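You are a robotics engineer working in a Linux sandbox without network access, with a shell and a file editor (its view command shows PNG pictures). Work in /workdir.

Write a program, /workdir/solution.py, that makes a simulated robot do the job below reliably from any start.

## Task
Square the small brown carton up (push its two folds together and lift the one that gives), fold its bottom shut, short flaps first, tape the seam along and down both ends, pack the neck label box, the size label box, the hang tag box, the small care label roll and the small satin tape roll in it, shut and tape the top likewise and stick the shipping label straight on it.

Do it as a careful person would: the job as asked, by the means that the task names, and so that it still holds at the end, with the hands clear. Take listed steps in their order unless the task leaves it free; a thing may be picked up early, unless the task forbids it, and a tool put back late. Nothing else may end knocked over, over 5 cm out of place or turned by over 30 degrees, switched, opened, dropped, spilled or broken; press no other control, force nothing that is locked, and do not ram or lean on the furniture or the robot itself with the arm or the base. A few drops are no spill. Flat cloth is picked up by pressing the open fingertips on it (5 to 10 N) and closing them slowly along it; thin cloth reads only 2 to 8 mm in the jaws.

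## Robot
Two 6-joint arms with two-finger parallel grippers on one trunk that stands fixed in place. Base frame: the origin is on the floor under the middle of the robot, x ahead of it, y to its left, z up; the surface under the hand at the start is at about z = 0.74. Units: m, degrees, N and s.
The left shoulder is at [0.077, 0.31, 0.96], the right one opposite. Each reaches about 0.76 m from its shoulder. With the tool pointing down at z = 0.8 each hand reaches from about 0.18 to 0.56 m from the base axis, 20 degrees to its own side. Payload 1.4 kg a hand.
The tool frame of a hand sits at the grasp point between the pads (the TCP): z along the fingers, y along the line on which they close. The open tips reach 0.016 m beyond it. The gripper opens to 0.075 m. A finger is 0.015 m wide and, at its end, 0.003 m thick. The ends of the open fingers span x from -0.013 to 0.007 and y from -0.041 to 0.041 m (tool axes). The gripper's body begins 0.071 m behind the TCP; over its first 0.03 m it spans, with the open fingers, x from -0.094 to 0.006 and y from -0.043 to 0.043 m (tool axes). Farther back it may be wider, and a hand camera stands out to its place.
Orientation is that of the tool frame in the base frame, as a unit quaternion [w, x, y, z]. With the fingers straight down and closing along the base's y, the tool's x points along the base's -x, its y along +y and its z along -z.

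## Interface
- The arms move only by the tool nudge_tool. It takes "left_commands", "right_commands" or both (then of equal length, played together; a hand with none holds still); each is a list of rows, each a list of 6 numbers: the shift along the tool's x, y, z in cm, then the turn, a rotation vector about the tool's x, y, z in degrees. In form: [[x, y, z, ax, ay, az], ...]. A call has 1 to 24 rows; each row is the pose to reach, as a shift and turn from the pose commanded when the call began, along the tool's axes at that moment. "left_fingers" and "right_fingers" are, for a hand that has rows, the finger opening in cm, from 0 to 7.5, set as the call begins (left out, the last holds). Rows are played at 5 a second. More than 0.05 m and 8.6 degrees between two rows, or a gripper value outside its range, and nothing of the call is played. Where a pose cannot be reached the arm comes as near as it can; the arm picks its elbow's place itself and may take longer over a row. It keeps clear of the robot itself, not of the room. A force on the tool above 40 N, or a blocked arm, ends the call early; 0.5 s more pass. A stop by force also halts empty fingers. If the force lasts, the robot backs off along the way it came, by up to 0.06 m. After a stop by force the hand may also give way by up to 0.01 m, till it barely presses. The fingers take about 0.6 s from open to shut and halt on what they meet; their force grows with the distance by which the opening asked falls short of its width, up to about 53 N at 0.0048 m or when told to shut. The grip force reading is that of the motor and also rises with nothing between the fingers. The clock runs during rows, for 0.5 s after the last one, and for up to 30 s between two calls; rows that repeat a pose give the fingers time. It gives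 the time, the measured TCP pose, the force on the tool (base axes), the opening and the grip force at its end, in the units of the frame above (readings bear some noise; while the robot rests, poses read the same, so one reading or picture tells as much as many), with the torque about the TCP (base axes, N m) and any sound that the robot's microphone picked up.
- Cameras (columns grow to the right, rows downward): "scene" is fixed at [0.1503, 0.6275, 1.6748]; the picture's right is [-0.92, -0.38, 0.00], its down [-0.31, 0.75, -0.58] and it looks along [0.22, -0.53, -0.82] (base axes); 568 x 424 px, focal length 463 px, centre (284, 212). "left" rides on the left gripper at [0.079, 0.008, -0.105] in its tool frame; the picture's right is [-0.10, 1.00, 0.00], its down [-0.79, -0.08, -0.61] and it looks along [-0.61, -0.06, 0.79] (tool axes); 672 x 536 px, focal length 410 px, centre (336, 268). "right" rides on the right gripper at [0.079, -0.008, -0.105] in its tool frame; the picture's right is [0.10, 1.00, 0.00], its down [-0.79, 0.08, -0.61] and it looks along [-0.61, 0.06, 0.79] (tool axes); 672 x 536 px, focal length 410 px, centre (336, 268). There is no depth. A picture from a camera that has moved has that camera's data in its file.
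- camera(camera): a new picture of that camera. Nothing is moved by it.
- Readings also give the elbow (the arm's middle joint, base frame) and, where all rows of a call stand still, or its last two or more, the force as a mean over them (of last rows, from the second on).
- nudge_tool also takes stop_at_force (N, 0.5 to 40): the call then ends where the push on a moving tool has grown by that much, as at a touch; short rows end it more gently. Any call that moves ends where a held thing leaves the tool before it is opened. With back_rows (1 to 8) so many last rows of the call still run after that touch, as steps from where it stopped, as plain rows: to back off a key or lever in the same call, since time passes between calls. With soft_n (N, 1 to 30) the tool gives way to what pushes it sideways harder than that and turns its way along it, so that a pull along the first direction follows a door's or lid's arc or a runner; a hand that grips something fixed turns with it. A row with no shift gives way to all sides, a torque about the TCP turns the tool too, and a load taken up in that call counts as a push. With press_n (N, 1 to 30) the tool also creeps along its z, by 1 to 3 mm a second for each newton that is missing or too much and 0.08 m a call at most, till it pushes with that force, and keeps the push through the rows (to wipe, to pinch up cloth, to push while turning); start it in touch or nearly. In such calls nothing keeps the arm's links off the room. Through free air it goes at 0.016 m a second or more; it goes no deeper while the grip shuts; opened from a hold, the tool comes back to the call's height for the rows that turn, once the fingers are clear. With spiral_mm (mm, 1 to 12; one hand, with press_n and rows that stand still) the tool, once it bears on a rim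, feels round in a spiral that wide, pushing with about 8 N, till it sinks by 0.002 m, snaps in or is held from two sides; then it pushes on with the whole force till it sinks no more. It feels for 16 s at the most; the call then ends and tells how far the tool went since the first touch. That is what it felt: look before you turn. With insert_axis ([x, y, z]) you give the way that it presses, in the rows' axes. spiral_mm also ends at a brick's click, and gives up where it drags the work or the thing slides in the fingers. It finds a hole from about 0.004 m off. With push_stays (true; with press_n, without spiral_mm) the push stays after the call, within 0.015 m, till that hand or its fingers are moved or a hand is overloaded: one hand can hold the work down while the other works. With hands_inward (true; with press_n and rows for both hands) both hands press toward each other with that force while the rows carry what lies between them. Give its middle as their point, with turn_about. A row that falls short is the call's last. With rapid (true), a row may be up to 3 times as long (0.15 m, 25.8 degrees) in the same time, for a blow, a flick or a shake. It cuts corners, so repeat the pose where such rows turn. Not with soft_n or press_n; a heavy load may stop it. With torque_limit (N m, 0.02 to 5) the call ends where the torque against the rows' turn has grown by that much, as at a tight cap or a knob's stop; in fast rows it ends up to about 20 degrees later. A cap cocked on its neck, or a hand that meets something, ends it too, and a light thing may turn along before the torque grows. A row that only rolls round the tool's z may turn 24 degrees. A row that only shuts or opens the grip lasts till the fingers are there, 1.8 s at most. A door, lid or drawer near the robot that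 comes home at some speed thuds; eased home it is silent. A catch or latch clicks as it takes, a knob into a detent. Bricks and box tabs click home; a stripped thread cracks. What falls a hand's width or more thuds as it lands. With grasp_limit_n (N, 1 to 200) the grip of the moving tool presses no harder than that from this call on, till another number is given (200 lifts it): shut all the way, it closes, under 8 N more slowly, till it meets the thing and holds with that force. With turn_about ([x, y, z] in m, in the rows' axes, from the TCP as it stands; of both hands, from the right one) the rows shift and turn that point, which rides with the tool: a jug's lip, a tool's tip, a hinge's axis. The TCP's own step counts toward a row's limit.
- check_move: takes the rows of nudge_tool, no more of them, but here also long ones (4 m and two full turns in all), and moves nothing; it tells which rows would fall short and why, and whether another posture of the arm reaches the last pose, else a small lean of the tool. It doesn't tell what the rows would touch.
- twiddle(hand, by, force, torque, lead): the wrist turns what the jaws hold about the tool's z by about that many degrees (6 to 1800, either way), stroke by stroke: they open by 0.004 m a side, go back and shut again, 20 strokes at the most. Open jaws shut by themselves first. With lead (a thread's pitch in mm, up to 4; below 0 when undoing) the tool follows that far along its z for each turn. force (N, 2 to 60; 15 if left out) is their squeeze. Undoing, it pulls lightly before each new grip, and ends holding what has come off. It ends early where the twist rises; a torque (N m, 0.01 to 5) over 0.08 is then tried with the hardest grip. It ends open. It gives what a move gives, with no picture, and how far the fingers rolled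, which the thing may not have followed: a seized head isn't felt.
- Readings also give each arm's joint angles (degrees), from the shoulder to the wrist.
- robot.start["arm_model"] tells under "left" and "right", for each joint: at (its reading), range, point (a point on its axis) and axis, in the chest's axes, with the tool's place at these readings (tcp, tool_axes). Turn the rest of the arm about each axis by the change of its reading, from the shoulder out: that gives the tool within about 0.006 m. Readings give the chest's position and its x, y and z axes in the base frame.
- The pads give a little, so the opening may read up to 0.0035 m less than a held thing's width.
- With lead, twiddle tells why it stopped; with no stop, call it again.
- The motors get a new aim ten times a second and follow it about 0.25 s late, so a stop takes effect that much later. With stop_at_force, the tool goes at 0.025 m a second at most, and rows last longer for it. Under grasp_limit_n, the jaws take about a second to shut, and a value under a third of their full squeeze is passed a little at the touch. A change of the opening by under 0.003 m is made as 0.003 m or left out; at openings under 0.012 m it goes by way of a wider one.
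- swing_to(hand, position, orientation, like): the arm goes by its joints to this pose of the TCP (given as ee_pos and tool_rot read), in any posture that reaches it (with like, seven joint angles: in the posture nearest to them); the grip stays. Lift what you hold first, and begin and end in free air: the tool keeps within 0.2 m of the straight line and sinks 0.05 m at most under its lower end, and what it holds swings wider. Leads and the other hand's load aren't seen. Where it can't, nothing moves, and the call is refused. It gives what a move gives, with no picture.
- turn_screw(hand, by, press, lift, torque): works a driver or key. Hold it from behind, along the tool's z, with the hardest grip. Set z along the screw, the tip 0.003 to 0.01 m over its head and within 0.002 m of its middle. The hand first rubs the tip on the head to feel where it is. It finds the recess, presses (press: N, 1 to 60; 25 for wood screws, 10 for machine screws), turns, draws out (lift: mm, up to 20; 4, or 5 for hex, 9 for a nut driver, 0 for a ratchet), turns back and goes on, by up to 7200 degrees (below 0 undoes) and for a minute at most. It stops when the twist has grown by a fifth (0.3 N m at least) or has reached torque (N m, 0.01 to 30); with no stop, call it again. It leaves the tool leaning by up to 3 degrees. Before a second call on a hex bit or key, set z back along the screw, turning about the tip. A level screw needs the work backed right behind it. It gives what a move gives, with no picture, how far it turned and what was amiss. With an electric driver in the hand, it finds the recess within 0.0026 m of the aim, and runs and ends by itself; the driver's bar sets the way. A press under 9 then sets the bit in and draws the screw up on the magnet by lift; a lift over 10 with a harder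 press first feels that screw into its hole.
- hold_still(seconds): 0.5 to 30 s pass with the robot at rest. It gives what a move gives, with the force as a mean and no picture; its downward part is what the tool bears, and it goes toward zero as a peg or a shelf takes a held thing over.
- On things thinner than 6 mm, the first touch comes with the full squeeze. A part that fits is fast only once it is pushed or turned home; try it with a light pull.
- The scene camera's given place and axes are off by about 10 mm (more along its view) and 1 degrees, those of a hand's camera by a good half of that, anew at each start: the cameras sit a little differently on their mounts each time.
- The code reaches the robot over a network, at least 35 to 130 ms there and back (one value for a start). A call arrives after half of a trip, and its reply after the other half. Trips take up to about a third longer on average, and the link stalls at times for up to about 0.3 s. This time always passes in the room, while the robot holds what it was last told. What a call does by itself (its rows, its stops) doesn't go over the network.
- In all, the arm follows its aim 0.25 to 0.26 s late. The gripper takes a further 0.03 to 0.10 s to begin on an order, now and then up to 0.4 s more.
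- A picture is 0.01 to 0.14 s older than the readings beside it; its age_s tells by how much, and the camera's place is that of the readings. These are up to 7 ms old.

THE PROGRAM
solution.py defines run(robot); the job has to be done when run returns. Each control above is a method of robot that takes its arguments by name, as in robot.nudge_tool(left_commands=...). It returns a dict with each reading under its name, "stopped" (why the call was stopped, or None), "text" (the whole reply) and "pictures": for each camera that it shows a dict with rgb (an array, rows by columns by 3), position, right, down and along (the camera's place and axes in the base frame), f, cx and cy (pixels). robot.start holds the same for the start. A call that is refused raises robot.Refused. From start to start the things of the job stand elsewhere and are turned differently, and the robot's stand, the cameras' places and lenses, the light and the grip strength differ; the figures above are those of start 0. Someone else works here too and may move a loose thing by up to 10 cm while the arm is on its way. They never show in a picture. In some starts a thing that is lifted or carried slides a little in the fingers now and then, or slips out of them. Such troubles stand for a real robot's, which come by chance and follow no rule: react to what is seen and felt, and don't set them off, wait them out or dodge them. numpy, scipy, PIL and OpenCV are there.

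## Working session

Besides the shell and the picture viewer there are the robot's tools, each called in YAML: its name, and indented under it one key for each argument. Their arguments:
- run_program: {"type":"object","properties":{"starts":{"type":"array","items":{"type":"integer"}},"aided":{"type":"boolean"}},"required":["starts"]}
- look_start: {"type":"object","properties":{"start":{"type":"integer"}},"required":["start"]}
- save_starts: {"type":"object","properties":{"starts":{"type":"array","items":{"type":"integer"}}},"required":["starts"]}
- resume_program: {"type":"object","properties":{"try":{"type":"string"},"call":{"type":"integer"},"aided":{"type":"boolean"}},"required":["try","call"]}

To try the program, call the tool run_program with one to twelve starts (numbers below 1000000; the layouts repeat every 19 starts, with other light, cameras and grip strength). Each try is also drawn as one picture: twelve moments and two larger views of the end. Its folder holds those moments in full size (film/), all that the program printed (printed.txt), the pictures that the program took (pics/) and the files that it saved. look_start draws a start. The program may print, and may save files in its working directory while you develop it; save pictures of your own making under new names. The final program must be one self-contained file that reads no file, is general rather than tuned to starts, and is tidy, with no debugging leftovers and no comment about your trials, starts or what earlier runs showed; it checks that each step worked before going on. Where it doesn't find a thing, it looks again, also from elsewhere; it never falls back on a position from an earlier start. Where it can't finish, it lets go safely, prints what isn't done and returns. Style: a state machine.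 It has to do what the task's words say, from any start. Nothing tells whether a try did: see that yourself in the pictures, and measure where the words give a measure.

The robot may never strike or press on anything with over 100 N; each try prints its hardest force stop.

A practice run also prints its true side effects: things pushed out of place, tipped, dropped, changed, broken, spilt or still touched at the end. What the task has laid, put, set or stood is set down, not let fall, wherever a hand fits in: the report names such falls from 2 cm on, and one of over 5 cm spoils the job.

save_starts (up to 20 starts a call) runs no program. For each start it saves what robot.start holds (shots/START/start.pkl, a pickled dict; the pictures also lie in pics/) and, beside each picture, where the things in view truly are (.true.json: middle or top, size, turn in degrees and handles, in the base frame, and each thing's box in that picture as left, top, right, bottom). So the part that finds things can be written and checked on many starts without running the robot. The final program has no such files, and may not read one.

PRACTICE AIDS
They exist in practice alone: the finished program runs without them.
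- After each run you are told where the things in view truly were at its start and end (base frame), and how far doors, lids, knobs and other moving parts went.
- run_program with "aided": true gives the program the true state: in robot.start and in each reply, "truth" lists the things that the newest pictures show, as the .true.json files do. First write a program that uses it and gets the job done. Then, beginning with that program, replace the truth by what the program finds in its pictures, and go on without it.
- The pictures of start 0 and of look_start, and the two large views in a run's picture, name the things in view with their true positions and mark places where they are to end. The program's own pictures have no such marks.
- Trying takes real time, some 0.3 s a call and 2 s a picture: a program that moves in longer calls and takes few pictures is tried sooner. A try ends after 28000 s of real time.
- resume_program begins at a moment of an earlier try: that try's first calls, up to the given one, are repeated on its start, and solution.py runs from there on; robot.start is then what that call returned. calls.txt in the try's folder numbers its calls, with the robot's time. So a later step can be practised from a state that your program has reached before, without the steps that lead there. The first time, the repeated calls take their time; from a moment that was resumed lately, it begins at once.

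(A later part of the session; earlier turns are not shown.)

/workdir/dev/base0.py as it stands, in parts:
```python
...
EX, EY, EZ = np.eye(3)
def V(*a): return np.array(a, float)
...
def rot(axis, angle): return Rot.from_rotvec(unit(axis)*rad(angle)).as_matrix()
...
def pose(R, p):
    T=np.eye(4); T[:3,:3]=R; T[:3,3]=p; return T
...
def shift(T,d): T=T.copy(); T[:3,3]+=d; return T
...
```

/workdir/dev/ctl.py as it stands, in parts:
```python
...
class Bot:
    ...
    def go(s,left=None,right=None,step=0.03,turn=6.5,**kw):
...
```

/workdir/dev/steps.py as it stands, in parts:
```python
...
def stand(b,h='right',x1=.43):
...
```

```bash
cd /workdir; cat dev/base0.py; cat dev/ctl.py
```

```text
"""Exploration library."""
import math, pickle, os
import numpy as np
from scipy.spatial.transform import Rotation as Rot
rad, deg = np.radians, np.degrees
EX, EY, EZ = np.eye(3)
def V(*a): return np.array(a, float)
def unit(v): v=np.asarray(v,float); return v/np.linalg.norm(v)
def rot(axis, angle): return Rot.from_rotvec(unit(axis)*rad(angle)).as_matrix()
def rotvec(R): return Rot.from_matrix(R).as_rotvec()
def pose(R, p):
    T=np.eye(4); T[:3,:3]=R; T[:3,3]=p; return T
def inv(T): return pose(T[:3,:3].T, -T[:3,:3].T@T[:3,3])
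def frame(z, x):
    z=unit(z); x=unit(np.asarray(x,float)-np.dot(x,z)*z); return np.column_stack([x,np.cross(z,x),z])
def q2R(q): return Rot.from_quat([q[1],q[2],q[3],q[0]]).as_matrix()
def R2q(R):
    q=Rot.from_matrix(R).as_quat(); return [float(q[3]),float(q[0]),float(q[1]),float(q[2])]
def down(yaw=0, pitch=0, roll=0):
    """tool down; yaw about z; pitch>0 leans the tips away (along yaw direction); roll>0 leans tips to the left"""
    return rot(EZ,yaw)@rot(EY,-pitch)@rot(EX,roll)@np.diag([-1.,1,-1])
def shift(T,d): T=T.copy(); T[:3,3]+=d; return T
def blend(A,B,t):
    return pose(A[:3,:3]@Rot.from_rotvec(t*rotvec(A[:3,:3].T@B[:3,:3])).as_matrix(), A[:3,3]*(1-t)+B[:3,3]*t)
def gap(A,B): return np.linalg.norm(A[:3,3]-B[:3,3]), deg(np.linalg.norm(rotvec(A[:3,:3].T@B[:3,:3])))
def line(A,B,step=0.03,turn=7.0,n=None):
    d,a=gap(A,B); n=n or max(1,math.ceil(max(d/step,a/turn)))
    return [blend(A,B,(i+1)/n) for i in range(n)]
def path(A,ways,step=0.03,turn=7.0):
    out=[]
    for B in ways:
        out+=line(A,B,step,turn); A=B
    return out
LO=V(-148,-88,2,-88,2,-118); HI=V(173,118,175,88,178,118)
L0,L1,L2,L3,LA,LB,BEND=0.02,0.264,0.2522,0.0726,0.16774,0.04397,13.77
def fk_all(side,q):
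    s=1 if side=='left' else -1
    yaw=-s*rad(q[0]); r=V(math.cos(yaw),math.sin(yaw),0); n=V(-r[1],r[0],0)
    d=lambda a: r*math.sin(rad(a))+EZ*math.cos(rad(a))
    B=V(0.06,s*0.3,0.96); S=B+L0*r; E=S+L1*d(q[1]); F=E+L2*d(q[1]+q[2]-BEND)
    u=d(q[1]+q[2]+q[3]); w=d(q[1]+q[2]+q[3]+90); W=F+L3*u
    b=s*rad(q[4]-90); z=u*math.cos(b)+n*math.sin(b); y0=np.cross(z,w)
    c=-s*rad(q[5]); x=w*math.cos(c)+y0*math.sin(c)
    T=pose(np.column_stack([x,np.cross(z,x),z]), W+LA*z+LB*x)
    axes=[-s*EZ,n,n,n,-s*w,-s*z]; pts=[B,S,E,F,W,W]
    return T,axes,pts
def fk(side,q): return fk_all(side,q)[0]
def jac(side,q):
    T,axes,pts=fk_all(side,q)
    return np.array([np.r_[np.cross(a,T[:3,3]-p),a] for a,p in zip(axes,pts)]).T
def ik(side,T):
    s=1 if side=='left' else -1
    x,z,p=T[:3,0],T[:3,2],T[:3,3]
    W=p-LA*z-LB*x-V(0.06,s*0.3,0.96)
    yaw=math.atan2(W[1],W[0]); r=V(math.cos(yaw),math.sin(yaw),0); n=V(-r[1],r[0],0)
    b=math.asin(np.clip(z@n,-1,1)); a=math.atan2(z@r,z[2])%(2*math.pi)
    fr=W@r-L0-L3*math.sin(a); fz=W[2]-L3*math.cos(a)
    c=(fr*fr+fz*fz-L1*L1-L2*L2)/(2*L1*L2)
    if abs(c)>1: return None
    e=math.acos(c); q2=math.atan2(fr,fz)-math.atan2(L2*math.sin(e),L1+L2*c)
    w=r*math.cos(a)-EZ*math.sin(a)
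    q6=-s*math.atan2(x@np.cross(z,w),x@w)
    q3=deg(e)+BEND
    return V(-s*deg(yaw),deg(q2),q3,deg(a)-deg(q2)-q3,90+s*deg(b),deg(q6))
def margin(side,T):
    q=ik(side,T)
    if q is None: return -99
    return min(np.min(q-LO),np.min(HI-q),q[2]-BEND-8)
SIDES=('left','right')
class Bot:
    def __init__(s,robot,cmd=None):
        s.robot=robot; s.log=[]; s.take(robot.start)
        s.cmd={h:s.meas[h].copy() for h in SIDES}; s.n=0
    def take(s,r):
        if 'truth' in r: s.truth={t['name'].replace('small brown carton','c'):t for t in r['truth']}
        if 'left_ee_pos' not in r: return
        s.r=r; s.t=r['time_s']
        s.meas={h:pose(q2R(r[h+'_tool_rot']),r[h+'_ee_pos']) for h in SIDES}
        s.q={h:np.delete(np.array(r[h+'_joint angles']),2) for h in SIDES}
        s.F={h:np.array(r.get(h+'_mean force',r[h+'_wrist_force'])) for h in SIDES}
        s.M={h:np.array(r[h+'_moment']) for h in SIDES}
        s.w={h:r[h+'_grip_width'] for h in SIDES}
    def note(s):
        s.log.append({h:(s.cmd[h].copy(),s.meas[h].copy(),s.q[h].copy(),s.F[h].copy(),s.M[h].copy()) for h in SIDES})
    def swing(s,h,T):
        r=s.robot.swing_to(hand=h,position=[float(v) for v in T[:3,3]],orientation=R2q(T[:3,:3]))
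        s.take(r); s.cmd[h]=T.copy()
        if r['stopped']: print('swing stopped',r['stopped'])
        s.note(); return r
    def rows(s,h,poses):
        I=inv(s.cmd[h]); out=[]
        for P in poses:
            D=I@P; out.append([float(v) for v in np.r_[D[:3,3]*100,deg(rotvec(D[:3,:3]))]])
        return out
    def play(s,left=None,right=None,lf=None,rf=None,**kw):
        P={h:list(p) for h,p in (('left',left),('right',right)) if p is not None}
        for h,f in (('left',lf),('right',rf)):
            if f is not None and h not in P: P[h]=[s.cmd[h]]
        n=max(len(p) for p in P.values())
        for h in P:
            P[h]+=[P[h][-1]]*(n-len(P[h]))
            m=min(margin(h,T) for T in P[h])
            if m<0: print('!! margin',h,round(m,1),[ (i,None if ik(h,T) is None else ik(h,T).round()) for i,T in enumerate(P[h]) if margin(h,T)<0][:1])
        for i in range(0,n,24):
            a={h+'_commands':s.rows(h,P[h][i:i+24]) for h in P}
            if i==0:
                if lf is not None: a['left_fingers']=lf*100
                if rf is not None: a['right_fingers']=rf*100
            r=s.robot.nudge_tool(**a,**kw); s.take(r)
            for h in P: s.cmd[h]=P[h][i:i+24][-1].copy()
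            extra=[l for l in r['text'].split('\n') if not l.startswith(('left_','right_','chest','time_s')) and 'joints allow' not in l]
            if extra: print('  >',extra)
            if r['stopped']: return r
            s.note()
        return r
    def go(s,left=None,right=None,step=0.03,turn=7.0,**kw):
        a={}
        for h,T in (('left',left),('right',right)):
            if T is not None: a[h]=path(s.cmd[h],T if isinstance(T,list) else [T],step,turn)
        return s.play(**a,**kw)
    def pic(s,cam):
        r=s.robot.camera(camera=cam); s.take(r); return r['pictures'][cam]
    def wait(s,t=0.5):
        r=s.robot.hold_still(seconds=t); s.take(r); s.note(); return r
    def show(s,tag='',hands=SIDES):
        for h in hands:
            print(f'{tag} t={s.t} {h[0]} p={s.meas[h][:3,3].round(4)} err_mm={((s.meas[h]-s.cmd[h])[:3,3]*1000).round(1)} rot={deg(rotvec(s.meas[h][:3,:3]@s.cmd[h][:3,:3].T)).round(1)} F={s.F[h].round(1)} M={s.M[h].round(2)} w={s.w[h]}')
    def save(s): pickle.dump(s.log,open('log.pkl','wb'))
CAMP={'left':V(0.079,0.008,-0.105),'right':V(0.079,-0.008,-0.105)}
CAMR={'left':frame(V(-.61,-.06,.79),V(-.10,1,0)),'right':frame(V(-.61,.06,.79),V(.10,1,0))}
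def look(h,target,R,dist,u=336,v=150):
    ray=unit(V((u-336)/410.,(v-268)/410.,1))
    c=np.asarray(target)-dist*(R@CAMR[h]@ray)
    return pose(R,c-R@CAMP[h])
"""Exploration controller with calibration and friction feed-forward."""
from base0 import *
np.set_printoptions(suppress=True,precision=4,linewidth=200)
def pert(T,x): return T@pose(Rot.from_rotvec(rad(x[3:6])).as_matrix(),np.asarray(x[:3])/1000)
def grav(h,q):
    T,ax,pts=fk_all(h,q)
    B,S,E,F,W,_=pts
    ms=[(1,(S+E)/2,1.47),(2,(E+F)/2,0.98),(3,(F+W)/2,0.47),(4,W+0.03*T[:3,2],0.4),(5,W+0.09*T[:3,2],0.6)]
    return np.array([sum((c-pts[j])[0]*9.81*m*ax[j][1]-(c-pts[j])[1]*9.81*m*ax[j][0] for k,c,m in ms if k>=j) for j in range(6)])
KP=V(80,80,80,10,10,10)
class Arm:
    def __init__(s,h,cal):
        s.h=h; s.off=np.array(cal['off']); s.mount=np.array(cal['mount'])
        s.B=shift(np.eye(4),V(.35,0,.8))@pert(np.eye(4),np.array(cal['base']))@shift(np.eye(4),-V(.35,0,.8))
        s.dir=np.zeros(6); s.trim=np.zeros(6); s.push=np.zeros(6); s.load=None
    def fk(s,q): return s.B@fk(s.h,q+s.off)
    def ik(s,T):
        q=ik(s.h,inv(s.B)@T); return None if q is None else q-s.off
    def margin(s,T):
        q=s.ik(T)
        return -99 if q is None else min(np.min(q-LO),np.min(HI-q),q[2]-BEND-8)
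    def give(s,q,push):
        w=push.copy()
        if s.load is not None:
            m,c=s.load; f=V(0,0,9.81*m); w+=np.r_[f,np.cross(fk(s.h,q+s.off)[:3,:3]@c,f)]
        return deg(jac(s.h,q+s.off).T@w/KP)
    def band(s,q):
        G=np.abs(grav(s.h,q)); return V(.48,.38+.11*G[1],1.02,.72+.26*G[3],.92,.76)
class Bot:
    def __init__(s,robot,cal,state=None):
        s.robot=robot; s.arm={h:Arm(h,cal[h]) for h in SIDES}; s.truth={}; s.hist=[]
        s.take(robot.start); s.calls=0
        for h,a in s.arm.items():
            a.cmd=s.read[h].copy(); a.aim=s.q[h].copy()
        if state:
            s.calls=state['calls']
            for h,a in s.arm.items(): a.cmd,a.aim,a.dir,a.trim,a.push,a.load=state[h]
            s.q,s.T,s.F,s.M,s.w,s.t=state['meas']
    def mark(s):
        s.calls+=1
        st={h:(a.cmd.copy(),a.aim.copy(),a.dir.copy(),a.trim.copy(),a.push.copy(),a.load) for h,a in s.arm.items()}
        st['calls']=s.calls; st['meas']=(s.q,s.T,s.F,s.M,s.w,s.t); st['truth']=s.truth
        os.makedirs('st',exist_ok=True); pickle.dump(st,open(f'st/{s.calls}.pkl','wb'))
    def goal(s,h): return s.arm[h].fk(s.arm[h].aim)
    def take(s,r):
        if 'truth' in r: s.truth={**s.truth,**{t['name'].replace('small brown carton','c'):t for t in r['truth']}}; s.seen=[t['name'].replace('small brown carton','c') for t in r['truth']]
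        if 'left_ee_pos' not in r:
            if not hasattr(s,'q'): s.read={h:np.eye(4) for h in SIDES}; s.q={h:np.zeros(6) for h in SIDES}
            return
        s.r=r; s.t=r['time_s']
        s.read={h:pose(q2R(r[h+'_tool_rot']),r[h+'_ee_pos']) for h in SIDES}
        s.q={h:np.delete(np.array(r[h+'_joint angles']),2) for h in SIDES}
        s.T={h:s.arm[h].fk(s.q[h]) for h in SIDES}
        s.F={h:np.array(r.get(h+'_mean force',r[h+'_wrist_force'])) for h in SIDES}
        s.M={h:np.array(r[h+'_moment']) for h in SIDES}
        s.w={h:r[h+'_grip_width'] for h in SIDES}
    def swing(s,h,T):
        a=s.arm[h]; q=a.ik(T); N=fk(h,q); q0=s.q[h]
        r=s.robot.swing_to(hand=h,position=[float(v) for v in N[:3,3]],orientation=R2q(N[:3,:3]))
        s.take(r); a.cmd=N; a.aim=s.q[h].copy(); a.dir=np.clip((q-s.q[h])/a.band(q),-1,1); a.trim[:]=0; a.push[:]=0
        if r['stopped']: print('swing stopped',r['stopped'])
        s.mark(); return r
    def play(s,left=None,right=None,lf=None,rf=None,**kw):
        P={h:list(p) for h,p in (('left',left),('right',right)) if p is not None}
        for h,f in (('left',lf),('right',rf)):
            if f is not None and h not in P: P[h]=[s.goal(h)]
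        n=max(len(p) for p in P.values()); Q={}
        for h in P:
            a=s.arm[h]; P[h]+=[P[h][-1]]*(n-len(P[h])); Q[h]=[a.ik(T) for T in P[h]]
            bad=[(i,None if q is None else q.round()) for i,(q,T) in enumerate(zip(Q[h],P[h])) if a.margin(T)<-3]
            if bad: raise RuntimeError(f'{h} unreachable {bad[:2]} of {n}')
        return s.joints(Q,lf,rf,**kw)
    def joints(s,Q,lf=None,rf=None,lp=None,rp=None,**kw):
        P0={h:s.arm[h].push.copy() for h in Q}
        for h,p in (('left',lp),('right',rp)):
            if p is not None: s.arm[h].push=np.r_[p,0,0,0][:6]
        N=len(next(iter(Q.values())))
        rows=[]; last={h:(s.arm[h].cmd,s.arm[h].aim,s.arm[h].dir) for h in Q}
        for k in range(len(next(iter(Q.values())))):
            new={}
            for h in Q:
                a=s.arm[h]; q=Q[h][k]; d=np.clip(last[h][2]+(q-last[h][1])/0.08,-1,1)
                new[h]=(fk(h,np.clip(q+a.band(q)*d+a.trim+a.give(q,P0[h]+(a.push-P0[h])*(k+1)/N),LO+.2,HI-.2)),q,d)
            m=max(math.ceil(max(gap(last[h][0],new[h][0])[0]/.049,gap(last[h][0],new[h][0])[1]/8.5,1e-6)) for h in Q)
            for i in range(1,m): rows.append({h:(blend(last[h][0],new[h][0],i/m),last[h][1]+(new[h][1]-last[h][1])*i/m,new[h][2]) for h in Q})
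            rows.append(new); last=new
        for i in range(0,len(rows),24):
            part=rows[i:i+24]; args={}
            for h in Q:
                I=inv(s.arm[h].cmd)
                args[h+'_commands']=[[float(v) for v in np.r_[(I@r[h][0])[:3,3]*100,deg(rotvec((I@r[h][0])[:3,:3]))]] for r in part]
            if i==0:
                if lf is not None: args['left_fingers']=lf*100
                if rf is not None: args['right_fingers']=rf*100
            r=s.robot.nudge_tool(**args,**kw); s.take(r)
            for h in Q: s.arm[h].cmd,s.arm[h].aim,s.arm[h].dir=part[-1][h]
            extra=[l for l in r['text'].split('\n') if not l.startswith(('left_','right_','chest','time_s')) and 'joints allow' not in l and 'stops so far' not in l]
            if extra: print(f'  >{s.calls+1}',extra)
            if r['stopped'] or any('reach' in e for e in extra):
                s.mark()
                for h in Q: s.swing(h,s.T[h])
                r['stopped']=r['stopped'] or 'short'
                return r
            s.mark()
        return r
    def go(s,left=None,right=None,step=0.03,turn=6.5,**kw):
        a={}
        W={h:[s.goal(h)]+(T if isinstance(T,list) else [T]) for h,T in (('left',left),('right',right)) if T is not None}
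        m=max(len(w) for w in W.values())
        for h in W: W[h]+=[W[h][-1]]*(m-len(W[h])); a[h]=[]
        for k in range(1,m):
            n=max(len(line(W[h][k-1],W[h][k],step,turn)) for h in W)
            for h in W: a[h]+=line(W[h][k-1],W[h][k],n=n)
        return s.play(**a,**kw)
    def jgo(s,left=None,right=None,lf=None,rf=None,speed=1.0,**kw):
        G={h:s.arm[h].ik(T) for h,T in (('left',left),('right',right)) if T is not None}
        n=2
        for h,q in G.items():
            if q is None or s.arm[h].margin(s.arm[h].fk(q))<0: raise RuntimeError(f'{h} unreachable {q}')
            X=[fk(h,s.arm[h].aim+(q-s.arm[h].aim)*t) for t in np.linspace(0,1,6)]
            n=max(n,math.ceil(5*max(max(gap(A,B)[0]/.04,gap(A,B)[1]/7.5) for A,B in zip(X,X[1:]))/speed)+1)
        ts=np.minimum(np.arange(1,n+1)/(n-.6),1)
        return s.joints({h:[s.arm[h].aim+(q-s.arm[h].aim)*t for t in ts] for h,q in G.items()},lf,rf,**kw)
    def settle(s,*hands):
        Q={}
        for h in hands:
            a=s.arm[h]; e=a.aim-s.q[h]; flip=(e*a.dir<0)&(abs(e)>.15); same=(e*a.dir>=0)&(abs(e)>.1)
            a.trim=a.trim+e*same; a.dir=np.where(flip,np.sign(e),a.dir); Q[h]=[a.aim]
        s.joints(Q)
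    def pic(s,cam):
        r=s.robot.camera(camera=cam); s.take(r); p=r['pictures'][cam]
        T0=pose(np.column_stack([p['right'],p['down'],p['along']]),p['position'])
        if cam!='scene': T0=pert(s.arm[cam].fk(s.q[cam])@inv(fk(cam,s.q[cam]))@T0,s.arm[cam].mount)
        p['T']=T0; s.mark(); pickle.dump((cam,T0,p['f'],s.T,{k:s.truth[k] for k in getattr(s,'seen',[])}),open(f'st/pic{s.calls}.pkl','wb')); return p
    def wait(s,t=0.5):
        r=s.robot.hold_still(seconds=t); s.take(r); s.mark(); return r
    def show(s,tag='',hands=SIDES):
        for h in hands:
            G=s.goal(h)
            print(f'#{s.calls} {tag} t={s.t} {h[0]} p={s.T[h][:3,3].round(3)} err={((s.T[h]-G)[:3,3]*1000).round(1)} dq={(s.q[h]-s.arm[h].aim).round(1)} F={s.F[h].round(1)} M={s.M[h].round(2)} w={s.w[h]}')
    def carton(s,tag='',cams=('scene',)):
        seen={} if cams else {k:s.truth[k] for k in s.seen}
        for c in cams:
            s.pic(c); seen.update({k:s.truth[k] for k in s.seen})
        c=seen.get('c')
        ab=lambda k:''.join(w[0] for w in k.split()[1:3])
        print(f'#{s.calls} {tag} t={s.t}',c and (c['centre'],c['yaw'],c['tilt']),' '.join(f"{ab(k)}={t['now']:.1f}" for k,t in sorted(seen.items()) if 'now' in t))
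CAL7={'left':dict(off=[0.33,-0.23,0.56,4.54,1.49,-3.31],mount=[3.43,-7.72,-9.17,-0.5,0.07,-0.25],base=[18.73,-3.23,-2.3,0.83,-1.19,-0.21]),
      'right':dict(off=[0.09,-0.27,0.3,-0.82,0.42,0.1],mount=[2.09,2.66,1.55,-0.48,-0.42,-0.53],base=[-1.67,-1.22,1.97,-0.17,-0.53,0.0])}
def tip(R,p): return pose(R,p-R[:,2]*.017-R[:,0]*.001)
def resume(robot,run,call,cal=CAL7):
    st=pickle.load(open(f'/workdir/runs/{run}/st/{call}.pkl','rb')); b=Bot(robot,cal,st); b.truth={**st['truth'],**b.truth}; return b
def view(b,h,target,direction,dist,v=130,near=None,mm=5):
    """reachable tool pose whose camera sees target at row v from the given direction"""
    a=b.arm[h]; best=None; d=unit(direction); q0=a.aim if near is None else near
    for vv in (v,v-50,v+50):
      ray=CAMR[h]@unit(V(0,(vv-268)/410.,1)); F=frame(ray,EX)
      for spin in range(0,360,10):
        R=rot(d,spin)@frame(d,V(.3,.2,1))@F.T; T=look(h,target,R,dist,v=vv)
        m=a.margin(T)
        if m<mm or T[2,3]<.83: continue
        c=np.abs(a.ik(T)-q0).max()-2*min(m,20)+abs(vv-v)*.5
        if best is None or c<best[0]: best=(c,T)
    return None if best is None else best[1]
```

```bash
cd /workdir; cat dev/steps.py; cat dev/geo.py; cat dev/dry.py; cat solution.py
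```

```text
from ctl import *
TZ=.74
def at(C): return lambda a,b,z:(C@V(a,b,z,1))[:3]
def flat(b):
    c=b.truth['c']; return pose(rot(EZ,c['yaw']),c['centre'][:2]+[TZ])
def grasp_rot(b,h,p,yaw,rounds=False,lift=.05):
    best=None
    for y in (range(-90,91,15) if rounds else (yaw,yaw+180)):
        for pitch in range(-20,46,5):
            for skew in (0,-10,10,-20,20,-30,30):
                R=rot(EZ,y)@rot(EX,skew)@down(0,pitch)
                m=min(b.arm[h].margin(pose(R,p+V(0,0,z))) for z in (0,lift))
                c=abs(pitch)+3*abs(skew)-2*min(m,15)+.05*abs((y+180)%360-180)
                if m>4 and (best is None or c<best[0]): best=(c,R)
    return None if best is None else best[1]
def move_good(b,h,name,to,yaw):
    t=b.truth[name]; rnd='roll' in name; p=V(*t['centre']); p[2]=TZ+.024
    R=grasp_rot(b,h,p,t['yaw'],rnd); T=pose(R,p); k='lf' if h=='left' else 'rf'
    b.jgo(**{h:shift(T,V(0,0,.05)-R[:,2]*.02),k:.075}); b.go(**{h:[shift(T,-R[:,2]*.03),T]},step=.02)
    b.play(**{h:[T]*5,k:0.},grasp_limit_n=15); b.show(name,[h])
    D=pose(rot(EZ,yaw-t['yaw']) if not rnd else np.eye(3),V(0,0,0))@pose(R,V(0,0,0)); D[:3,3]=to[0],to[1],p[2]+.002
    b.go(**{h:shift(T,V(0,0,.05))}); b.jgo(**{h:shift(D,V(0,0,.05))}); b.go(**{h:D},step=.02)
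    b.play(**{h:[D]*2,k:.075},grasp_limit_n=200); b.go(**{h:shift(D,V(0,0,.06))})
def drag(b,C,D,f=7):
    def hands(C,z):
        P=at(C); y=deg(math.atan2(C[1,0],C[0,0]))+90
        return tip(down(y,15,-10),P(-.02,0,z+.001)),tip(down(y,15,10),P(.17,0,z+.003))
    L,R=hands(C,.06); b.jgo(left=L,right=R,lf=0,rf=0)
    L,R=hands(C,.007); b.go(left=L,right=R,step=.02); b.play(left=[L]*3,right=[R]*3,lp=-EZ*f,rp=-EZ*f); b.show('press')
    W=[hands(X,.007) for X in line(C,D,.015,3)]
    b.play(left=[w[0] for w in W],right=[w[1] for w in W]); b.show('dragged')
    L,R=hands(D,.06); b.play(left=[b.goal('left')]*2,right=[b.goal('right')]*2,lp=EZ*0,rp=EZ*0); b.go(left=L,right=R)
def square(b):
    C=flat(b); P=at(C); yaw=b.truth['c']['yaw']+90; A=C[:3,0]
    RL=down(yaw,0,-13); RR=down(yaw,0,-8)
    b.jgo(left=tip(RL,P(-.125,0,.04)),right=tip(RR,P(.28,0,.04)),lf=0,rf=0)
    b.go(left=tip(RL,P(-.125,0,.001)),right=tip(RR,P(.275,0,.001)),step=.012)
    b.go(left=tip(RL,P(-.116,0,.001)),right=tip(RR,P(.267,0,.001)),step=.004,lp=A*3,rp=-A*3)
    b.play(left=[b.goal('left')]*8,right=[b.goal('right')]*8,lp=A*25+V(0,0,-1),rp=-A*25); b.carton('sq',())
    def arc(t):
        lean=np.interp(t,[7,30,70,130],[-8,0,12,30]); low=np.interp(t,[2,7,30,70],[.008,.006,.010,.016])
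        return tip(down(yaw,0,lean),P(.11+.15*math.cos(rad(t))+np.interp(t,[7,30,70,130],[.006,.005,.004,.012]),0,.0035+.15*math.sin(rad(t))-low))
    def fence(t): return tip(down(yaw,0,-np.interp(t,[20,60,100],[13,30,52])),P(-.115,0,.001))
    t0=2
    for th,f in ((8,25),(14,20),(25,8),(50,2),(100,1)):
        ts=np.arange(th,t0,-(1.5 if th<15 else 3.))[::-1]
        b.play(right=[arc(t) for t in ts],left=[fence(t) for t in ts],rp=-A*f,lp=A*f+V(0,0,-1)); b.show(f'th{th}'); t0=th
        b.carton(cams=())
def fork(C,t,d=.04,out=0.,pitch=0):
    yaw=deg(math.atan2(C[1,0],C[0,0]))+90; h=rad(t/2); k=d/2/math.tan(h)-.0035/math.sin(h)-out
    return tip(down(yaw,0,90-t/2)@rot(EY,pitch),at(C)(.11+.15*math.cos(rad(t))-k*math.cos(h),0,.0035+.15*math.sin(rad(t))-k*math.sin(h)))
def clamp(h,p,inward,beta,tau=25,cam=1):
    """open fingertips about p on a wall; tool leans by tau from inward toward the direction pitched beta from straight down"""
    s=1 if h=='left' else -1
    fwd=unit(np.cross(EZ,inward)*s); dn=np.cross(fwd,inward)*-s
    dn=dn if dn[2]<0 else -dn
    u=dn*math.cos(rad(beta))+fwd*math.sin(rad(beta))
    R=frame(inward*math.cos(rad(tau))+u*math.sin(rad(tau)),u*cam)
    return pose(R,p-R@V(.006 if cam<0 else -.003,0,.017))
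def best(b,h,options):
    """options: lists of poses; returns the list with the largest joint margin"""
    return max(options,key=lambda Ts:min(b.arm[h].margin(T) for T in Ts))
def stand(b,h='right',x1=.43):
    C=flat(b); P=at(C); th=b.truth['c left wall']['now']; yaw=b.truth['c']['yaw']+90
    c,s=math.cos(rad(th)),math.sin(rad(th)); a=.15*c-.03; hz=.0053+.15*s; DEEP=.03
    p0=P(a,-.127+DEEP,hz); opts=[]
    for sp in (90,-90):
        R=lambda pitch,y=yaw:down(y,pitch)@rot(EZ,sp)
        Ts=[tip(R(52),p0+V(-.06,0,.04)),tip(R(52),p0+V(-.03,0,0)),tip(R(52),p0),tip(R(52),p0+V(0,0,.02))]
        for t,pitch in ((35,48),(55,35),(75,22),(90,14)):
            z=(.254-DEEP)*math.sin(rad(t))+hz*math.cos(rad(t)); x=np.interp(t,[35,90],[p0[0]+.03,x1])
            Ts.append(tip(R(pitch,yaw*(1-t/90)),V(x,np.interp(t,[35,90],[p0[1],-.02]),TZ+z+.002)))
        opts.append(Ts)
    Ts=best(b,h,opts); print([round(b.arm[h].margin(T)) for T in Ts]); k=h[0]+'f'
    b.jgo(**{h:Ts[0],k:.06}); b.go(**{h:Ts[1:3]}); b.carton('before',())
    b.play(**{h:line(Ts[2],Ts[3],n=4)+[Ts[3]]*2,k:0.}); b.show('pinched',[h]); b.carton('pinched',('left',))
    b.go(**{h:Ts[4:]},step=.02,turn=5); b.carton('up',('left',))
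    b.play(**{h:[Ts[-1]]*3,k:.04}); b.go(**{h:shift(Ts[-1],V(-.03,0,.045))@pose(np.eye(3),V(0,0,0))}); b.carton('free',('left','scene'))
from ctl import *
import cv2
L,W,TH=.22,.15,.0035
FL=('front','right','back','left')
def carton_boxes(K,th=90,flaps={}):
    """K: tube centre, axes a,b,c. flaps: {'fb':deg inward}"""
    e=V(math.cos(rad(th)),0,math.sin(rad(th))); c0=-EX*L/2-e*W/2; cs=[c0,c0+EX*L,c0+EX*L+e*W,c0+e*W]; out={}
    for i,n in enumerate('frbl'):
        p,q=cs[i],cs[(i+1)%4]; d=unit(q-p); o=np.cross(EY,d); ln=np.linalg.norm(q-p); h=.0505 if i%2==0 else .0465; m=(p+q)/2+o*TH/2
        out[n+'w']=(K@pose(np.column_stack([d,EY,np.cross(d,EY)]),m),V(ln/2,h,TH/2))
        for s,k in ((1,'t'),(-1,'b')):
            f=rad(flaps.get(n+k,0)); y=EY*s*math.cos(f)-o*math.sin(f)
            out[n+k]=(K@pose(np.column_stack([d,y,np.cross(d,y)]),m+EY*s*h+y*.03825),V(ln/2-.00275,.03825,TH/2))
    return out
def truth_carton(tr,K=None):
    fl={k.split()[1][0]+k.split()[2][0]:t['now'] for k,t in tr.items() if 'flap' in k}
    return fl
def edges(pts,pairs,n=6): return np.array([pts[i]+(pts[j]-pts[i])*t for i,j in pairs for t in np.linspace(0,1,n)])
def boxpts(lo,hi,n=6):
    c=np.array([[x,y,z] for x in (lo[0],hi[0]) for y in (lo[1],hi[1]) for z in (lo[2],hi[2])],float)
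    return edges(c,[(i,j) for i in range(8) for j in range(i) if bin(i^j).count('1')==1],n)
def hand_pts(w):
    g=w*500; out={}
    f=[];t=[]
    for s in (1,-1):
        for z,x0,th in [(z,np.interp(z,[-65,-52,-45,17],[-96,-96,-60,-3]),np.interp(z,[-65,-50,-20,17],[28,28,12,3])) for z in (17,11,5,-2,-10,-18,-26,-35,-45,-52,-58,-65)]:
            for x in np.linspace(x0,6,2+int((6-x0)/12)):
                for y in (g,g+th): (t if z>0 else f).append((x,s*y,z))
    out['tip']=np.array(t); out['finger']=np.array(f)
    out['body']=boxpts((-96,-45,-88),(6,45,-65),8)
    out['barrel']=np.array([(-44+29*math.cos(a),29*math.sin(a),z) for a in np.arange(0,6.28,.52) for z in range(-200,-85,16)])
    out['cam']=np.vstack([boxpts((69,-15,-137),(98,15,-108),4),[(x,0,-125) for x in range(-15,70,10)]])
    return {k:v/1000 for k,v in out.items()}
def arm_pts(a,q,w):
    T=a.fk(q); out={k:v@T[:3,:3].T+T[:3,3] for k,v in hand_pts(w).items()}
    _,ax,pts=fk_all(a.h,q+a.off); B=a.B
    def cyl(p,q_,r):
        F=frame(q_-p,V(.31,.57,.13)); X=np.array([p+(q_-p)*t+r*(F[:,0]*math.cos(u)+F[:,1]*math.sin(u)) for t in np.linspace(0,1,2+int(np.linalg.norm(q_-p)/.02)) for u in np.arange(0,6.28,.63)])
        return X@B[:3,:3].T+B[:3,3]
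    wv=ax[4]*(-1 if a.h=='left' else 1)
    out['j5']=cyl(pts[4]-wv*.04,pts[4]-wv*.105,.03); out['j4']=cyl(pts[3]-wv*.06-ax[3]*.04,pts[3]-wv*.06+ax[3]*.04,.033)
    out['fore']=cyl(pts[2],pts[3],.035); out['upper']=cyl(pts[1],pts[2],.04)
    return out
def sdist(X,box):
    T,h=box; d=np.abs((X-T[:3,3])@T[:3,:3])-h
    return np.linalg.norm(np.maximum(d,0),axis=1)+np.minimum(d.max(1),0)
ROOM={'table':(pose(np.eye(3),V(.6,0,.69)),V(.5,.8,.05)),'platform':(pose(np.eye(3),V(0,0,.87)),V(.15,.45,.02))}
def clear(a,q,w,boxes,lim=.012,skip=('tip',)):
    out=[]
    for k,X in arm_pts(a,q,w).items():
        if k in skip: continue
        for n,bx in {**ROOM,**boxes}.items():
            if k=='upper' and n=='platform': continue
            d=sdist(X,bx).min()
            if d<lim: out.append((round(d*1000),k,n))
    return sorted(out)
def arms_gap(A,qa,wa,B,qb,wb):
    from scipy.spatial import cKDTree
    X=np.vstack(list(arm_pts(A,qa,wa).values())); Y=np.vstack(list(arm_pts(B,qb,wb).values()))
    return cKDTree(X).query(Y)[0].min()
def draw(arms,boxes,c=(.42,0,.9),s=700,size=420):
    out=[]
    for r,u in ((-EY,EX),(-EY,EZ),(EX,EZ)):
        im=np.full((size,size,3),255,'u1'); px=lambda X:np.c_[size/2+(X-c)@r*s,size/2-(X-c)@u*s].astype(int)
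        for n,(T,h) in {**ROOM,**boxes}.items():
            P=px(boxpts(-h,h,2)@T[:3,:3].T+T[:3,3])
            for i in range(0,len(P),2): cv2.line(im,tuple(P[i]),tuple(P[i+1]),(40,100,160) if n not in ROOM else (180,180,180),1)
        for (a,q,w) in arms:
            for k,X in arm_pts(a,q,w).items():
                for p in px(X): cv2.circle(im,tuple(p),1,(200,60,0) if a.h=='left' else (0,0,200),-1)
        out.append(im)
    return np.hstack(out)
"""python3 dev/dry.py [RUN CALL] : runs solution.py on an ideal fake robot (truth frozen)."""
import sys,os,runpy; sys.path.insert(0,'/workdir/dev')
from base0 import *
import json,glob
class Fake:
    class Refused(Exception): pass
    def __init__(s,run=None,call=None):
        s.t=0; s.w={h:.075 for h in SIDES}; s.truth=[]
        if run:
            st=pickle.load(open(f'/workdir/runs/{run}/st/{call}.pkl','rb')); s.T={h:st[h][0] for h in SIDES}; s.truth=list(st['truth'].values()); s.w=dict(st['meas'][4])
        else:
            st=pickle.load(open('/workdir/shots/7/start.pkl','rb')); s.T={h:pose(q2R(st[h+'_tool_rot']),st[h+'_ee_pos']) for h in SIDES}
            for f in glob.glob('/workdir/shots/7/pics/*.true.json'):
                d=json.load(open(f)); s.truth+=d if isinstance(d,list) else d.get('things',d)
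        s.start=s.reply()
    def reply(s):
        r=dict(time_s=round(s.t,1),stopped=None,text='',truth=s.truth)
        for h in SIDES:
            r.update({h+'_ee_pos':s.T[h][:3,3],h+'_tool_rot':R2q(s.T[h][:3,:3]),h+'_joint angles':np.insert(ik(h,s.T[h]),2,0),h+'_wrist_force':[0,0,0],h+'_moment':[0,0,0],h+'_grip_width':s.w[h],h+'_grasp_force':0})
        return r
    def nudge_tool(s,**k):
        for h in SIDES:
            if h+'_commands' in k:
                x=k[h+'_commands'][-1]; s.T[h]=s.T[h]@pose(Rot.from_rotvec(rad(x[3:])).as_matrix(),np.array(x[:3])/100); n=len(k[h+'_commands'])
            if h+'_fingers' in k: s.w[h]=k[h+'_fingers']/100
        s.t+=n*.2+.6; return s.reply()
    def swing_to(s,hand,position,orientation): s.T[hand]=pose(q2R(orientation),position); s.t+=1; return s.reply()
    def hold_still(s,seconds): s.t+=seconds; return s.reply()
    def camera(s,camera): return dict(truth=s.truth,pictures={camera:dict(rgb=np.zeros((536,672,3),'u1'),right=EX,down=EY,along=EZ,position=EZ,f=410)})
os.makedirs('/workdir/tmp/dry',exist_ok=True); os.chdir('/workdir/tmp/dry')
if '-q' in sys.argv: sys.argv.remove('-q'); sys.stdout=open(os.devnull,'w')
R=Fake(*sys.argv[1:3]); runpy.run_path('/workdir/solution.py')['run'](R); print('dry ok, t=',R.t,file=sys.stderr)
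import sys; sys.path.insert(0,'/workdir/dev')
from steps import *
def run(robot):
    b=resume(robot,'014_start7',47)
    b.jgo(left=view(b,'left',V(.38,-.03,.86),V(.15,-.9,-.45),.42,v=200),right=tip(down(20,30),V(.36,-.25,.96)))
    stand(b)
    for k,t in b.truth.items():
        if k[0]=='c' and k in b.seen: print(k,t['centre'] if 'centre' in t else '',t.get('yaw'),t.get('tilt'),t.get('axis'))
```

View /workdir/start0/pics/000_scene.png

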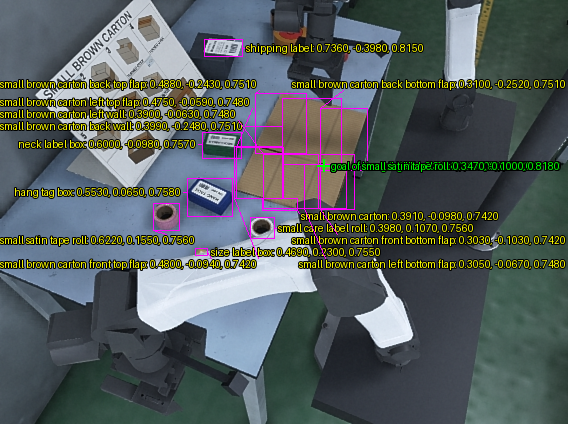

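```bash
cd /workdir; ls runs/014_start7 runs/014_start7/film runs/014_start7/pics; tail -20 runs/014_start7/printed.txt; ls tmp; python3 - <<'E'
import json
d=json.load(open('/workdir/shots/7/pics/000_scene.true.json'))
for t in (d if isinstance(d,list) else d.get('things',d)): print(t)
E
```

```text
runs/014_start7:
calls.txt
film
film.png
pics
printed.txt
solution.py
st

runs/014_start7/film:
00_0s.png
01_14s.png
02_27s.png
03_38s.png
04_49s.png
05_61s.png
06_78s.png
07_89s.png
08_105s.png
09_121s.png
10_151s.png
11_151s.png

runs/014_start7/pics:
056_scene.json
056_scene.png
090_scene.json
090_scene.png
#45  t=73.7 r p=[ 0.398 -0.059  0.879] err=[-0.7  4.6 -2.9] dq=[ 0.5  0.7 -0.4 -0.2 -0.1  0.5] F=[ 0.8 -2.9  3.3] M=[-0.2   0.02  0.02] w=0.0
#45  t=73.7 ([0.405, 0.007, 0.746], -93.0, 1) bb=0.0 bw=64.8 fb=0.1 ft=0.2 lb=0.0 lt=0.0 lw=115.2 rb=0.1
#46  t=77.9 ([0.405, 0.006, 0.742], -93.0, 0) bb=0.0 bw=127.0 fb=0.1 ft=0.3 lb=0.0 lt=0.0 lw=53.0 rb=0.1
#47  t=79.3 ([0.405, 0.006, 0.742], -93.0, 0) bb=0.0 bt=0.0 bw=127.0 lb=0.0 lt=0.0 lw=53.0 rb=0.1
#51 top125 t=88.9 r p=[0.392 0.012 0.867] err=[ -9.3  -5.6 -18.6] dq=[ 0.2  1.3  1.6  0.  -0.1  0. ] F=[-7.2 -6.4 -1. ] M=[-0.02  0.11  0.11] w=0.0
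#51  t=88.9 ([0.408, 0.029, 0.742], -93.0, 0) bb=0.0 bt=0.0 bw=138.4 fb=0.1 ft=0.3 lb=0.0 lt=0.0 lw=41.6
#52  t=91.9 ([0.409, 0.03, 0.742], -93.0, 0) bb=0.0 bt=0.0 bw=138.6 fb=0.1 ft=0.3 lb=0.0 lw=41.4 rb=0.1
#53  t=92.9 ([0.409, 0.03, 0.742], -93.0, 0) bb=0.0 bt=0.0 bw=138.6 fb=0.1 lb=0.0 lt=0.0 lw=41.4 rb=0.1
#54  t=96.5 ([0.409, 0.03, 0.742], -93.0, 0) bb=0.0 bt=0.0 bw=138.6 fb=0.1 lb=0.0 lt=0.0 lw=41.4 rb=0.1
#57 top135 t=104.7 r p=[0.396 0.058 0.847] err=[ -9.7  -4.3 -22. ] dq=[ 0.3  2.   1.   0.2 -0.5 -0.2] F=[-6.5 -8.2 -0.5] M=[-0.01  0.15  0.11] w=0.0
#57  t=104.7 ([0.41, 0.037, 0.742], -94.0, 0) bb=0.0 bt=0.0 bw=144.7 fb=0.1 ft=0.3 lb=0.0 lt=0.0 lw=35.3
#58  t=107.7 ([0.41, 0.037, 0.742], -94.0, 0) bb=0.0 bt=0.0 bw=144.7 fb=0.1 lb=0.0 lt=0.0 lw=35.3 rb=0.1
#59  t=108.7 ([0.41, 0.037, 0.742], -94.0, 0) bb=0.0 bt=0.0 bw=144.7 ft=0.3 lb=0.0 lt=0.0 lw=35.3 rb=0.1
#60  t=112.2 ([0.41, 0.037, 0.742], -94.0, 0) bb=0.0 bt=0.0 bw=144.7 fb=0.1 lb=0.0 lt=0.0 lw=35.3 rb=0.1
#64 top145 t=122.4 r p=[0.4   0.08  0.828] err=[ -9.1  -5.8 -20.6] dq=[ 0.2  1.8  0.9  0.4 -0.4  0.1] F=[-7.1 -8.   0.5] M=[-0.04  0.12  0.1 ] w=0.0
#64  t=122.4 ([0.41, 0.043, 0.742], -94.0, 0) bb=0.0 bt=0.0 bw=148.5 fb=0.1 ft=0.3 lb=0.0 lt=0.0 lw=31.5
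#65  t=125.4 ([0.41, 0.043, 0.742], -94.0, 0) bb=0.0 bt=0.0 bw=148.5 fb=0.1 lb=0.0 lt=0.0 lw=31.5 rb=0.1
#66  t=126.4 ([0.41, 0.043, 0.742], -94.0, 0) bb=0.0 bt=0.0 bw=148.5 fb=0.1 lb=0.0 lt=0.0 lw=31.5 rb=0.1
#67  t=130.0 ([0.41, 0.043, 0.742], -94.0, 0) bb=0.0 bt=0.0 bw=148.5 fb=0.1 lb=0.0 lt=0.0 lw=31.5 rb=0.1
#69  t=150.6 ([0.41, 0.043, 0.742], -94.0, 0) bb=0.0 bt=0.0 bw=148.5 fb=0.1 ft=0.3 lb=0.0 lt=0.0 lw=31.5 rb=0.1
a.png
calfit.pkl
calfit2.pkl
dry
hand.py
lay.py
m.png
m0.png
m1.png
pin.py
reach.py
reach2.py
s0.png
sq.py
tri.py
tri2.py
{'name': 'small brown carton', 'centre': [0.335, -0.004, 0.742], 'size': [0.22, 0.101, 0.004], 'yaw': -87.0, 'tilt': 0, 'foot_top_z': [0.74, 0.743], 'box': [281, 239, 334, 250]}
{'name': 'neck label box', 'centre': [0.322, 0.181, 0.757], 'size': [0.09, 0.05, 0.034], 'yaw': -19.0, 'tilt': 0, 'foot_top_z': [0.74, 0.774], 'box': [272, 242, 329, 291]}
{'name': 'small brown carton inside', 'top': [0.29, -0.006, 0.818], 'size': [0.208, 0.138], 'yaw': -87.0}
{'name': 'size label box', 'centre': [0.365, 0.431, 0.755], 'size': [0.075, 0.045, 0.03], 'yaw': -167.0, 'tilt': 0, 'foot_top_z': [0.74, 0.77], 'box': [197, 355, 253, 396]}
{'name': 'hang tag box', 'centre': [0.584, 0.002, 0.758], 'size': [0.095, 0.052, 0.036], 'yaw': -90.0, 'tilt': 0, 'foot_top_z': [0.74, 0.776], 'box': [184, 165, 225, 206]}
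{'name': 'small care label roll', 'centre': [0.416, 0.265, 0.756], 'size': [0.055, 0.056, 0.032], 'yaw': -94.0, 'tilt': 0, 'foot_top_z': [0.74, 0.772], 'box': [218, 270, 251, 306]}
{'name': 'small satin tape roll', 'centre': [0.654, 0.303, 0.756], 'size': [0.055, 0.056, 0.032], 'yaw': -13.0, 'tilt': 0, 'foot_top_z': [0.74, 0.772], 'box': [81, 257, 119, 291]}
{'name': 'shipping label', 'centre': [0.667, -0.318, 0.815], 'size': [0.064, 0.1, 0.0], 'yaw': -88.0, 'tilt': 0, 'foot_top_z': [0.814, 0.816], 'box': [201, 85, 234, 100]}
{'name': 'small brown carton front bottom flap', 'centre': [0.246, -0.008, 0.742], 'handles': [[0.214, 0.026, 0.742]], 'moves': 'turns', 'axis': [-0.05, 1.0, 0.0], 'pivot': [0.284, -0.006, 0.742], 'now': 0.0, 'shut_open': [90.0, 0.0], 'box': [334, 199, 382, 256]}
{'name': 'small brown carton left bottom flap', 'centre': [0.248, 0.027, 0.748], 'handles': [[0.22, 0.001, 0.749]], 'moves': 'turns', 'axis': [0.05, -1.0, 0.03], 'pivot': [0.286, 0.029, 0.748], 'now': 0.0, 'shut_open': [90.0, 0.0], 'box': [332, 200, 380, 254]}
{'name': 'small brown carton left wall', 'centre': [0.333, 0.032, 0.748], 'moves': 'turns', 'axis': [-1.0, -0.05, 0.0], 'pivot': [0.337, -0.043, 0.749], 'now': 2.0, 'shut_open': [90.0, 0.0], 'box': [283, 193, 344, 248]}
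{'name': 'small brown carton back bottom flap', 'centre': [0.254, -0.158, 0.751], 'handles': [[0.226, -0.195, 0.751]], 'moves': 'turns', 'axis': [0.05, -1.0, 0.0], 'pivot': [0.292, -0.156, 0.751], 'now': 0.0, 'shut_open': [90.0, 0.0], 'box': [346, 147, 391, 205]}
{'name': 'small brown carton back wall', 'centre': [0.343, -0.153, 0.751], 'moves': 'turns', 'axis': [-1.0, -0.05, 0.0], 'pivot': [0.349, -0.263, 0.749], 'now': 178.0, 'shut_open': [90.0, 0.0], 'box': [298, 140, 360, 200]}
{'name': 'small brown carton left top flap', 'centre': [0.418, 0.036, 0.748], 'handles': [[0.447, 0.038, 0.748]], 'moves': 'turns', 'axis': [-0.05, 1.0, -0.03], 'pivot': [0.379, 0.034, 0.748], 'now': 0.0, 'shut_open': [90.0, 0.0], 'box': [246, 190, 300, 239]}
{'name': 'small brown carton front top flap', 'centre': [0.423, 0.001, 0.742], 'handles': [[0.453, 0.003, 0.742]], 'moves': 'turns', 'axis': [0.05, -1.0, 0.0], 'pivot': [0.385, -0.001, 0.742], 'now': 0.0, 'shut_open': [90.0, 0.0], 'box': [245, 190, 298, 240]}
{'name': 'small brown carton back top flap', 'centre': [0.431, -0.148, 0.751], 'handles': [[0.461, -0.147, 0.751]], 'moves': 'turns', 'axis': [-0.05, 1.0, 0.0], 'pivot': [0.393, -0.151, 0.751], 'now': 0.0, 'shut_open': [90.0, 0.0], 'box': [278, 139, 318, 192]}
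```

```bash
cd /workdir; python3 - <<'E'
s=open('dev/steps.py').read()
s=s.replace("def stand(b,h='right',x1=.43):","def stand(b,h='right',x1=.42):")
s=s.replace("b.go(**{h:shift(Ts[-1],V(-.03,0,.045))@pose(np.eye(3),V(0,0,0))})","b.go(**{h:pose(rot(EY,-14)@Ts[-1][:3,:3],Ts[-1][:3,3]+V(-.015,0,.045))})")
open('dev/steps.py','w').write(s)
E
python3 dev/dry.py 014_start7 47 -q
```

```text
dry ok, t= 14.599999999999998
```

resume_program:
  try: "014_start7"
  call: 47
  aided: true

```text
start 7: the program ran to its end; ended at 95 s after 11 calls; force stops 0; side effects: ship carton back bottom is still touched; picture: runs/018_start7/film.png
truly, at the start (base frame, m): small brown carton middle [0.335, -0.004, 0.742], turned -87.0 degrees; neck label box middle [0.322, 0.181, 0.757], turned -19.0 degrees; small brown carton inside top [0.29, -0.006, 0.818], turned -87.0 degrees; size label box middle [0.365, 0.431, 0.755], turned -167.0 degrees; hang tag box middle [0.584, 0.002, 0.758], turned -90.0 degrees; small care label roll middle [0.416, 0.265, 0.756], turned -94.0 degrees; small satin tape roll middle [0.654, 0.303, 0.756], turned -13.0 degrees; shipping label middle [0.667, -0.318, 0.815], turned -88.0 degrees; small brown carton front bottom flap middle [0.246, -0.008, 0.742], turned to 0.0 degrees (shut 90.0, open 0.0); small brown carton left bottom flap middle [0.248, 0.027, 0.748], turned to 0.0 degrees (shut 90.0, open 0.0); small brown carton left wall middle [0.333, 0.032, 0.748], turned to 2.0 degrees (shut 90.0, open 0.0); small brown carton back bottom flap middle [0.254, -0.158, 0.751], turned to 0.0 degrees (shut 90.0, open 0.0); small brown carton back wall middle [0.343, -0.153, 0.751], turned to 178.0 degrees (shut 90.0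, open 0.0); small brown carton left top flap middle [0.418, 0.036, 0.748], turned to 0.0 degrees (shut 90.0, open 0.0); small brown carton front top flap middle [0.423, 0.001, 0.742], turned to 0.0 degrees (shut 90.0, open 0.0); small brown carton back top flap middle [0.431, -0.148, 0.751], turned to 0.0 degrees (shut 90.0, open 0.0)
truly, at the end (base frame, m): small brown carton middle [0.364, 0.034, 0.833], turned -93.0 degrees; neck label box middle [0.27, 0.418, 0.757], turned -10.0 degrees; small brown carton inside top [0.391, 0.033, 0.918], turned -93.0 degrees; size label box middle [0.365, 0.431, 0.755], turned -167.0 degrees; hang tag box middle [0.54, 0.329, 0.758], turned -28.0 degrees; small care label roll middle [0.457, 0.421, 0.756], turned -94.0 degrees; small satin tape roll middle [0.654, 0.303, 0.756], turned -13.0 degrees; shipping label middle [0.667, -0.318, 0.815], turned -88.0 degrees; small brown carton back bottom flap middle [0.397, -0.057, 0.986], turned to -9.9 degrees (shut 90.0, open 0.0); small brown carton back wall middle [0.451, -0.06, 0.917], turned to 126.4 degrees (shut 90.0, open 0.0); small brown carton left bottom flap middle [0.357, 0.101, 0.938], turned to 0.1 degrees (shut 90.0, open 0.0); small brown carton right bottom flap middle [0.344, -0.121, 0.937], turned to 0.1 degrees (shut 90.0, open 0.0); small brown carton front bottom flap middle [0.304, 0.037, 0.899], turned to 0.1 degrees (shut 90.0, open 0.0); small brown carton right wall middle [0.401, -0.124, 0.874], turned to 53.6 degrees (shut 90.0, open 0.0); small brown carton left wall middle [0.414, 0.099, 0.876], turned to 53.6 degrees (shut 90.0, open 0.0); small brown carton back top flap middle [0.511, -0.063, 0.851], turned to -0.2 degrees (shut 90.0, open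 0.0)
truly, parts that move: small brown carton front bottom flap turns from 90 (shut) to 0 (open) degrees: 0 at the start, 0 to 0.1 on the way, 0.1 at the end; small brown carton left bottom flap turns from 90 (shut) to 0 (open) degrees: 0 at the start, 0 to 0.1 on the way, 0.1 at the end; small brown carton left wall turns from 90 (shut) to 0 (open) degrees: 2 at the start, 2 to 115.2 on the way, 53.6 at the end; small brown carton back bottom flap turns from 90 (shut) to 0 (open) degrees: 0 at the start, -19.6 to 0 on the way, -9.9 at the end; small brown carton back wall turns from 90 (shut) to 0 (open) degrees: 178 at the start, 64.8 to 178 on the way, 126.4 at the end; small brown carton left top flap turns from 90 (shut) to 0 (open) degrees: 0 at the start, 0 to 0 on the way, 0 at the end; small brown carton front top flap turns from 90 (shut) to 0 (open) degrees: 0 at the start, 0 to 0 on the way, 0 at the end; small brown carton back top flap turns from 90 (shut) to 0 (open) degrees: 0 at the start, -0.2 to 0 on the way, -0.2 at the end
[37, 38, 40, 40, 46, 31, 16, 7]
#50 before t=86.5 ([0.405, 0.006, 0.742], -93.0, 0) bb=0.0 bt=0.0 bw=127.0 fb=0.1 lb=0.0 lw=53.0 rb=0.1 rt=0.0 rw=53.0
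#51 pinched t=88.3 r p=[ 0.298 -0.048  0.896] err=[ 6.2 -0.5  0.7] dq=[-0.7  0.4  0.3 -2.1  1.1 -0.6] F=[ 0.6 -0.3 -4.8] M=[ 0.12 -0.35 -0.09] w=0.0027
#52 pinched t=88.3 ([0.388, 0.053, 0.774], -94.0, 16) bb=-19.6 bt=-0.2 bw=154.8 fb=0.1 lb=0.0 lw=25.2 rb=0.1 rw=25.2
#54 up t=91.7 ([0.386, 0.034, 0.846], -93.0, 62) bb=-4.3 bt=-0.2 bw=126.6 fb=0.1 lb=0.0 lw=53.4 rb=0.1 rt=2.1 rw=53.4
#58 free t=94.5 ([0.364, 0.034, 0.833], -93.0, 48) bb=-9.9 bt=-0.2 bw=126.4 fb=0.1 lb=0.1 lw=53.6 rb=0.1 rt=1.3 rw=53.6
c [0.364, 0.034, 0.833] -93.0 48 None
c front bottom flap [0.304, 0.037, 0.899] None None [0.05, 1.0, 0.0]
c left bottom flap [0.357, 0.101, 0.938] None None [0.56, -0.62, 0.54]
c left wall [0.414, 0.099, 0.876] None None [-0.67, 0.03, 0.74]
c back bottom flap [0.397, -0.057, 0.986] None None [-0.05, -1.0, 0.0]
c back wall [0.451, -0.06, 0.917] None None [-0.67, 0.03, 0.74]
c back top flap [0.511, -0.063, 0.851] None None [0.05, 1.0, 0.0]
c right bottom flap [0.344, -0.121, 0.937] None None [-0.56, 0.62, -0.54]
c right wall [0.401, -0.124, 0.874] None None [-0.67, 0.03, 0.74]
c right top flap [0.458, -0.126, 0.811] None None [0.56, -0.62, 0.54]
```

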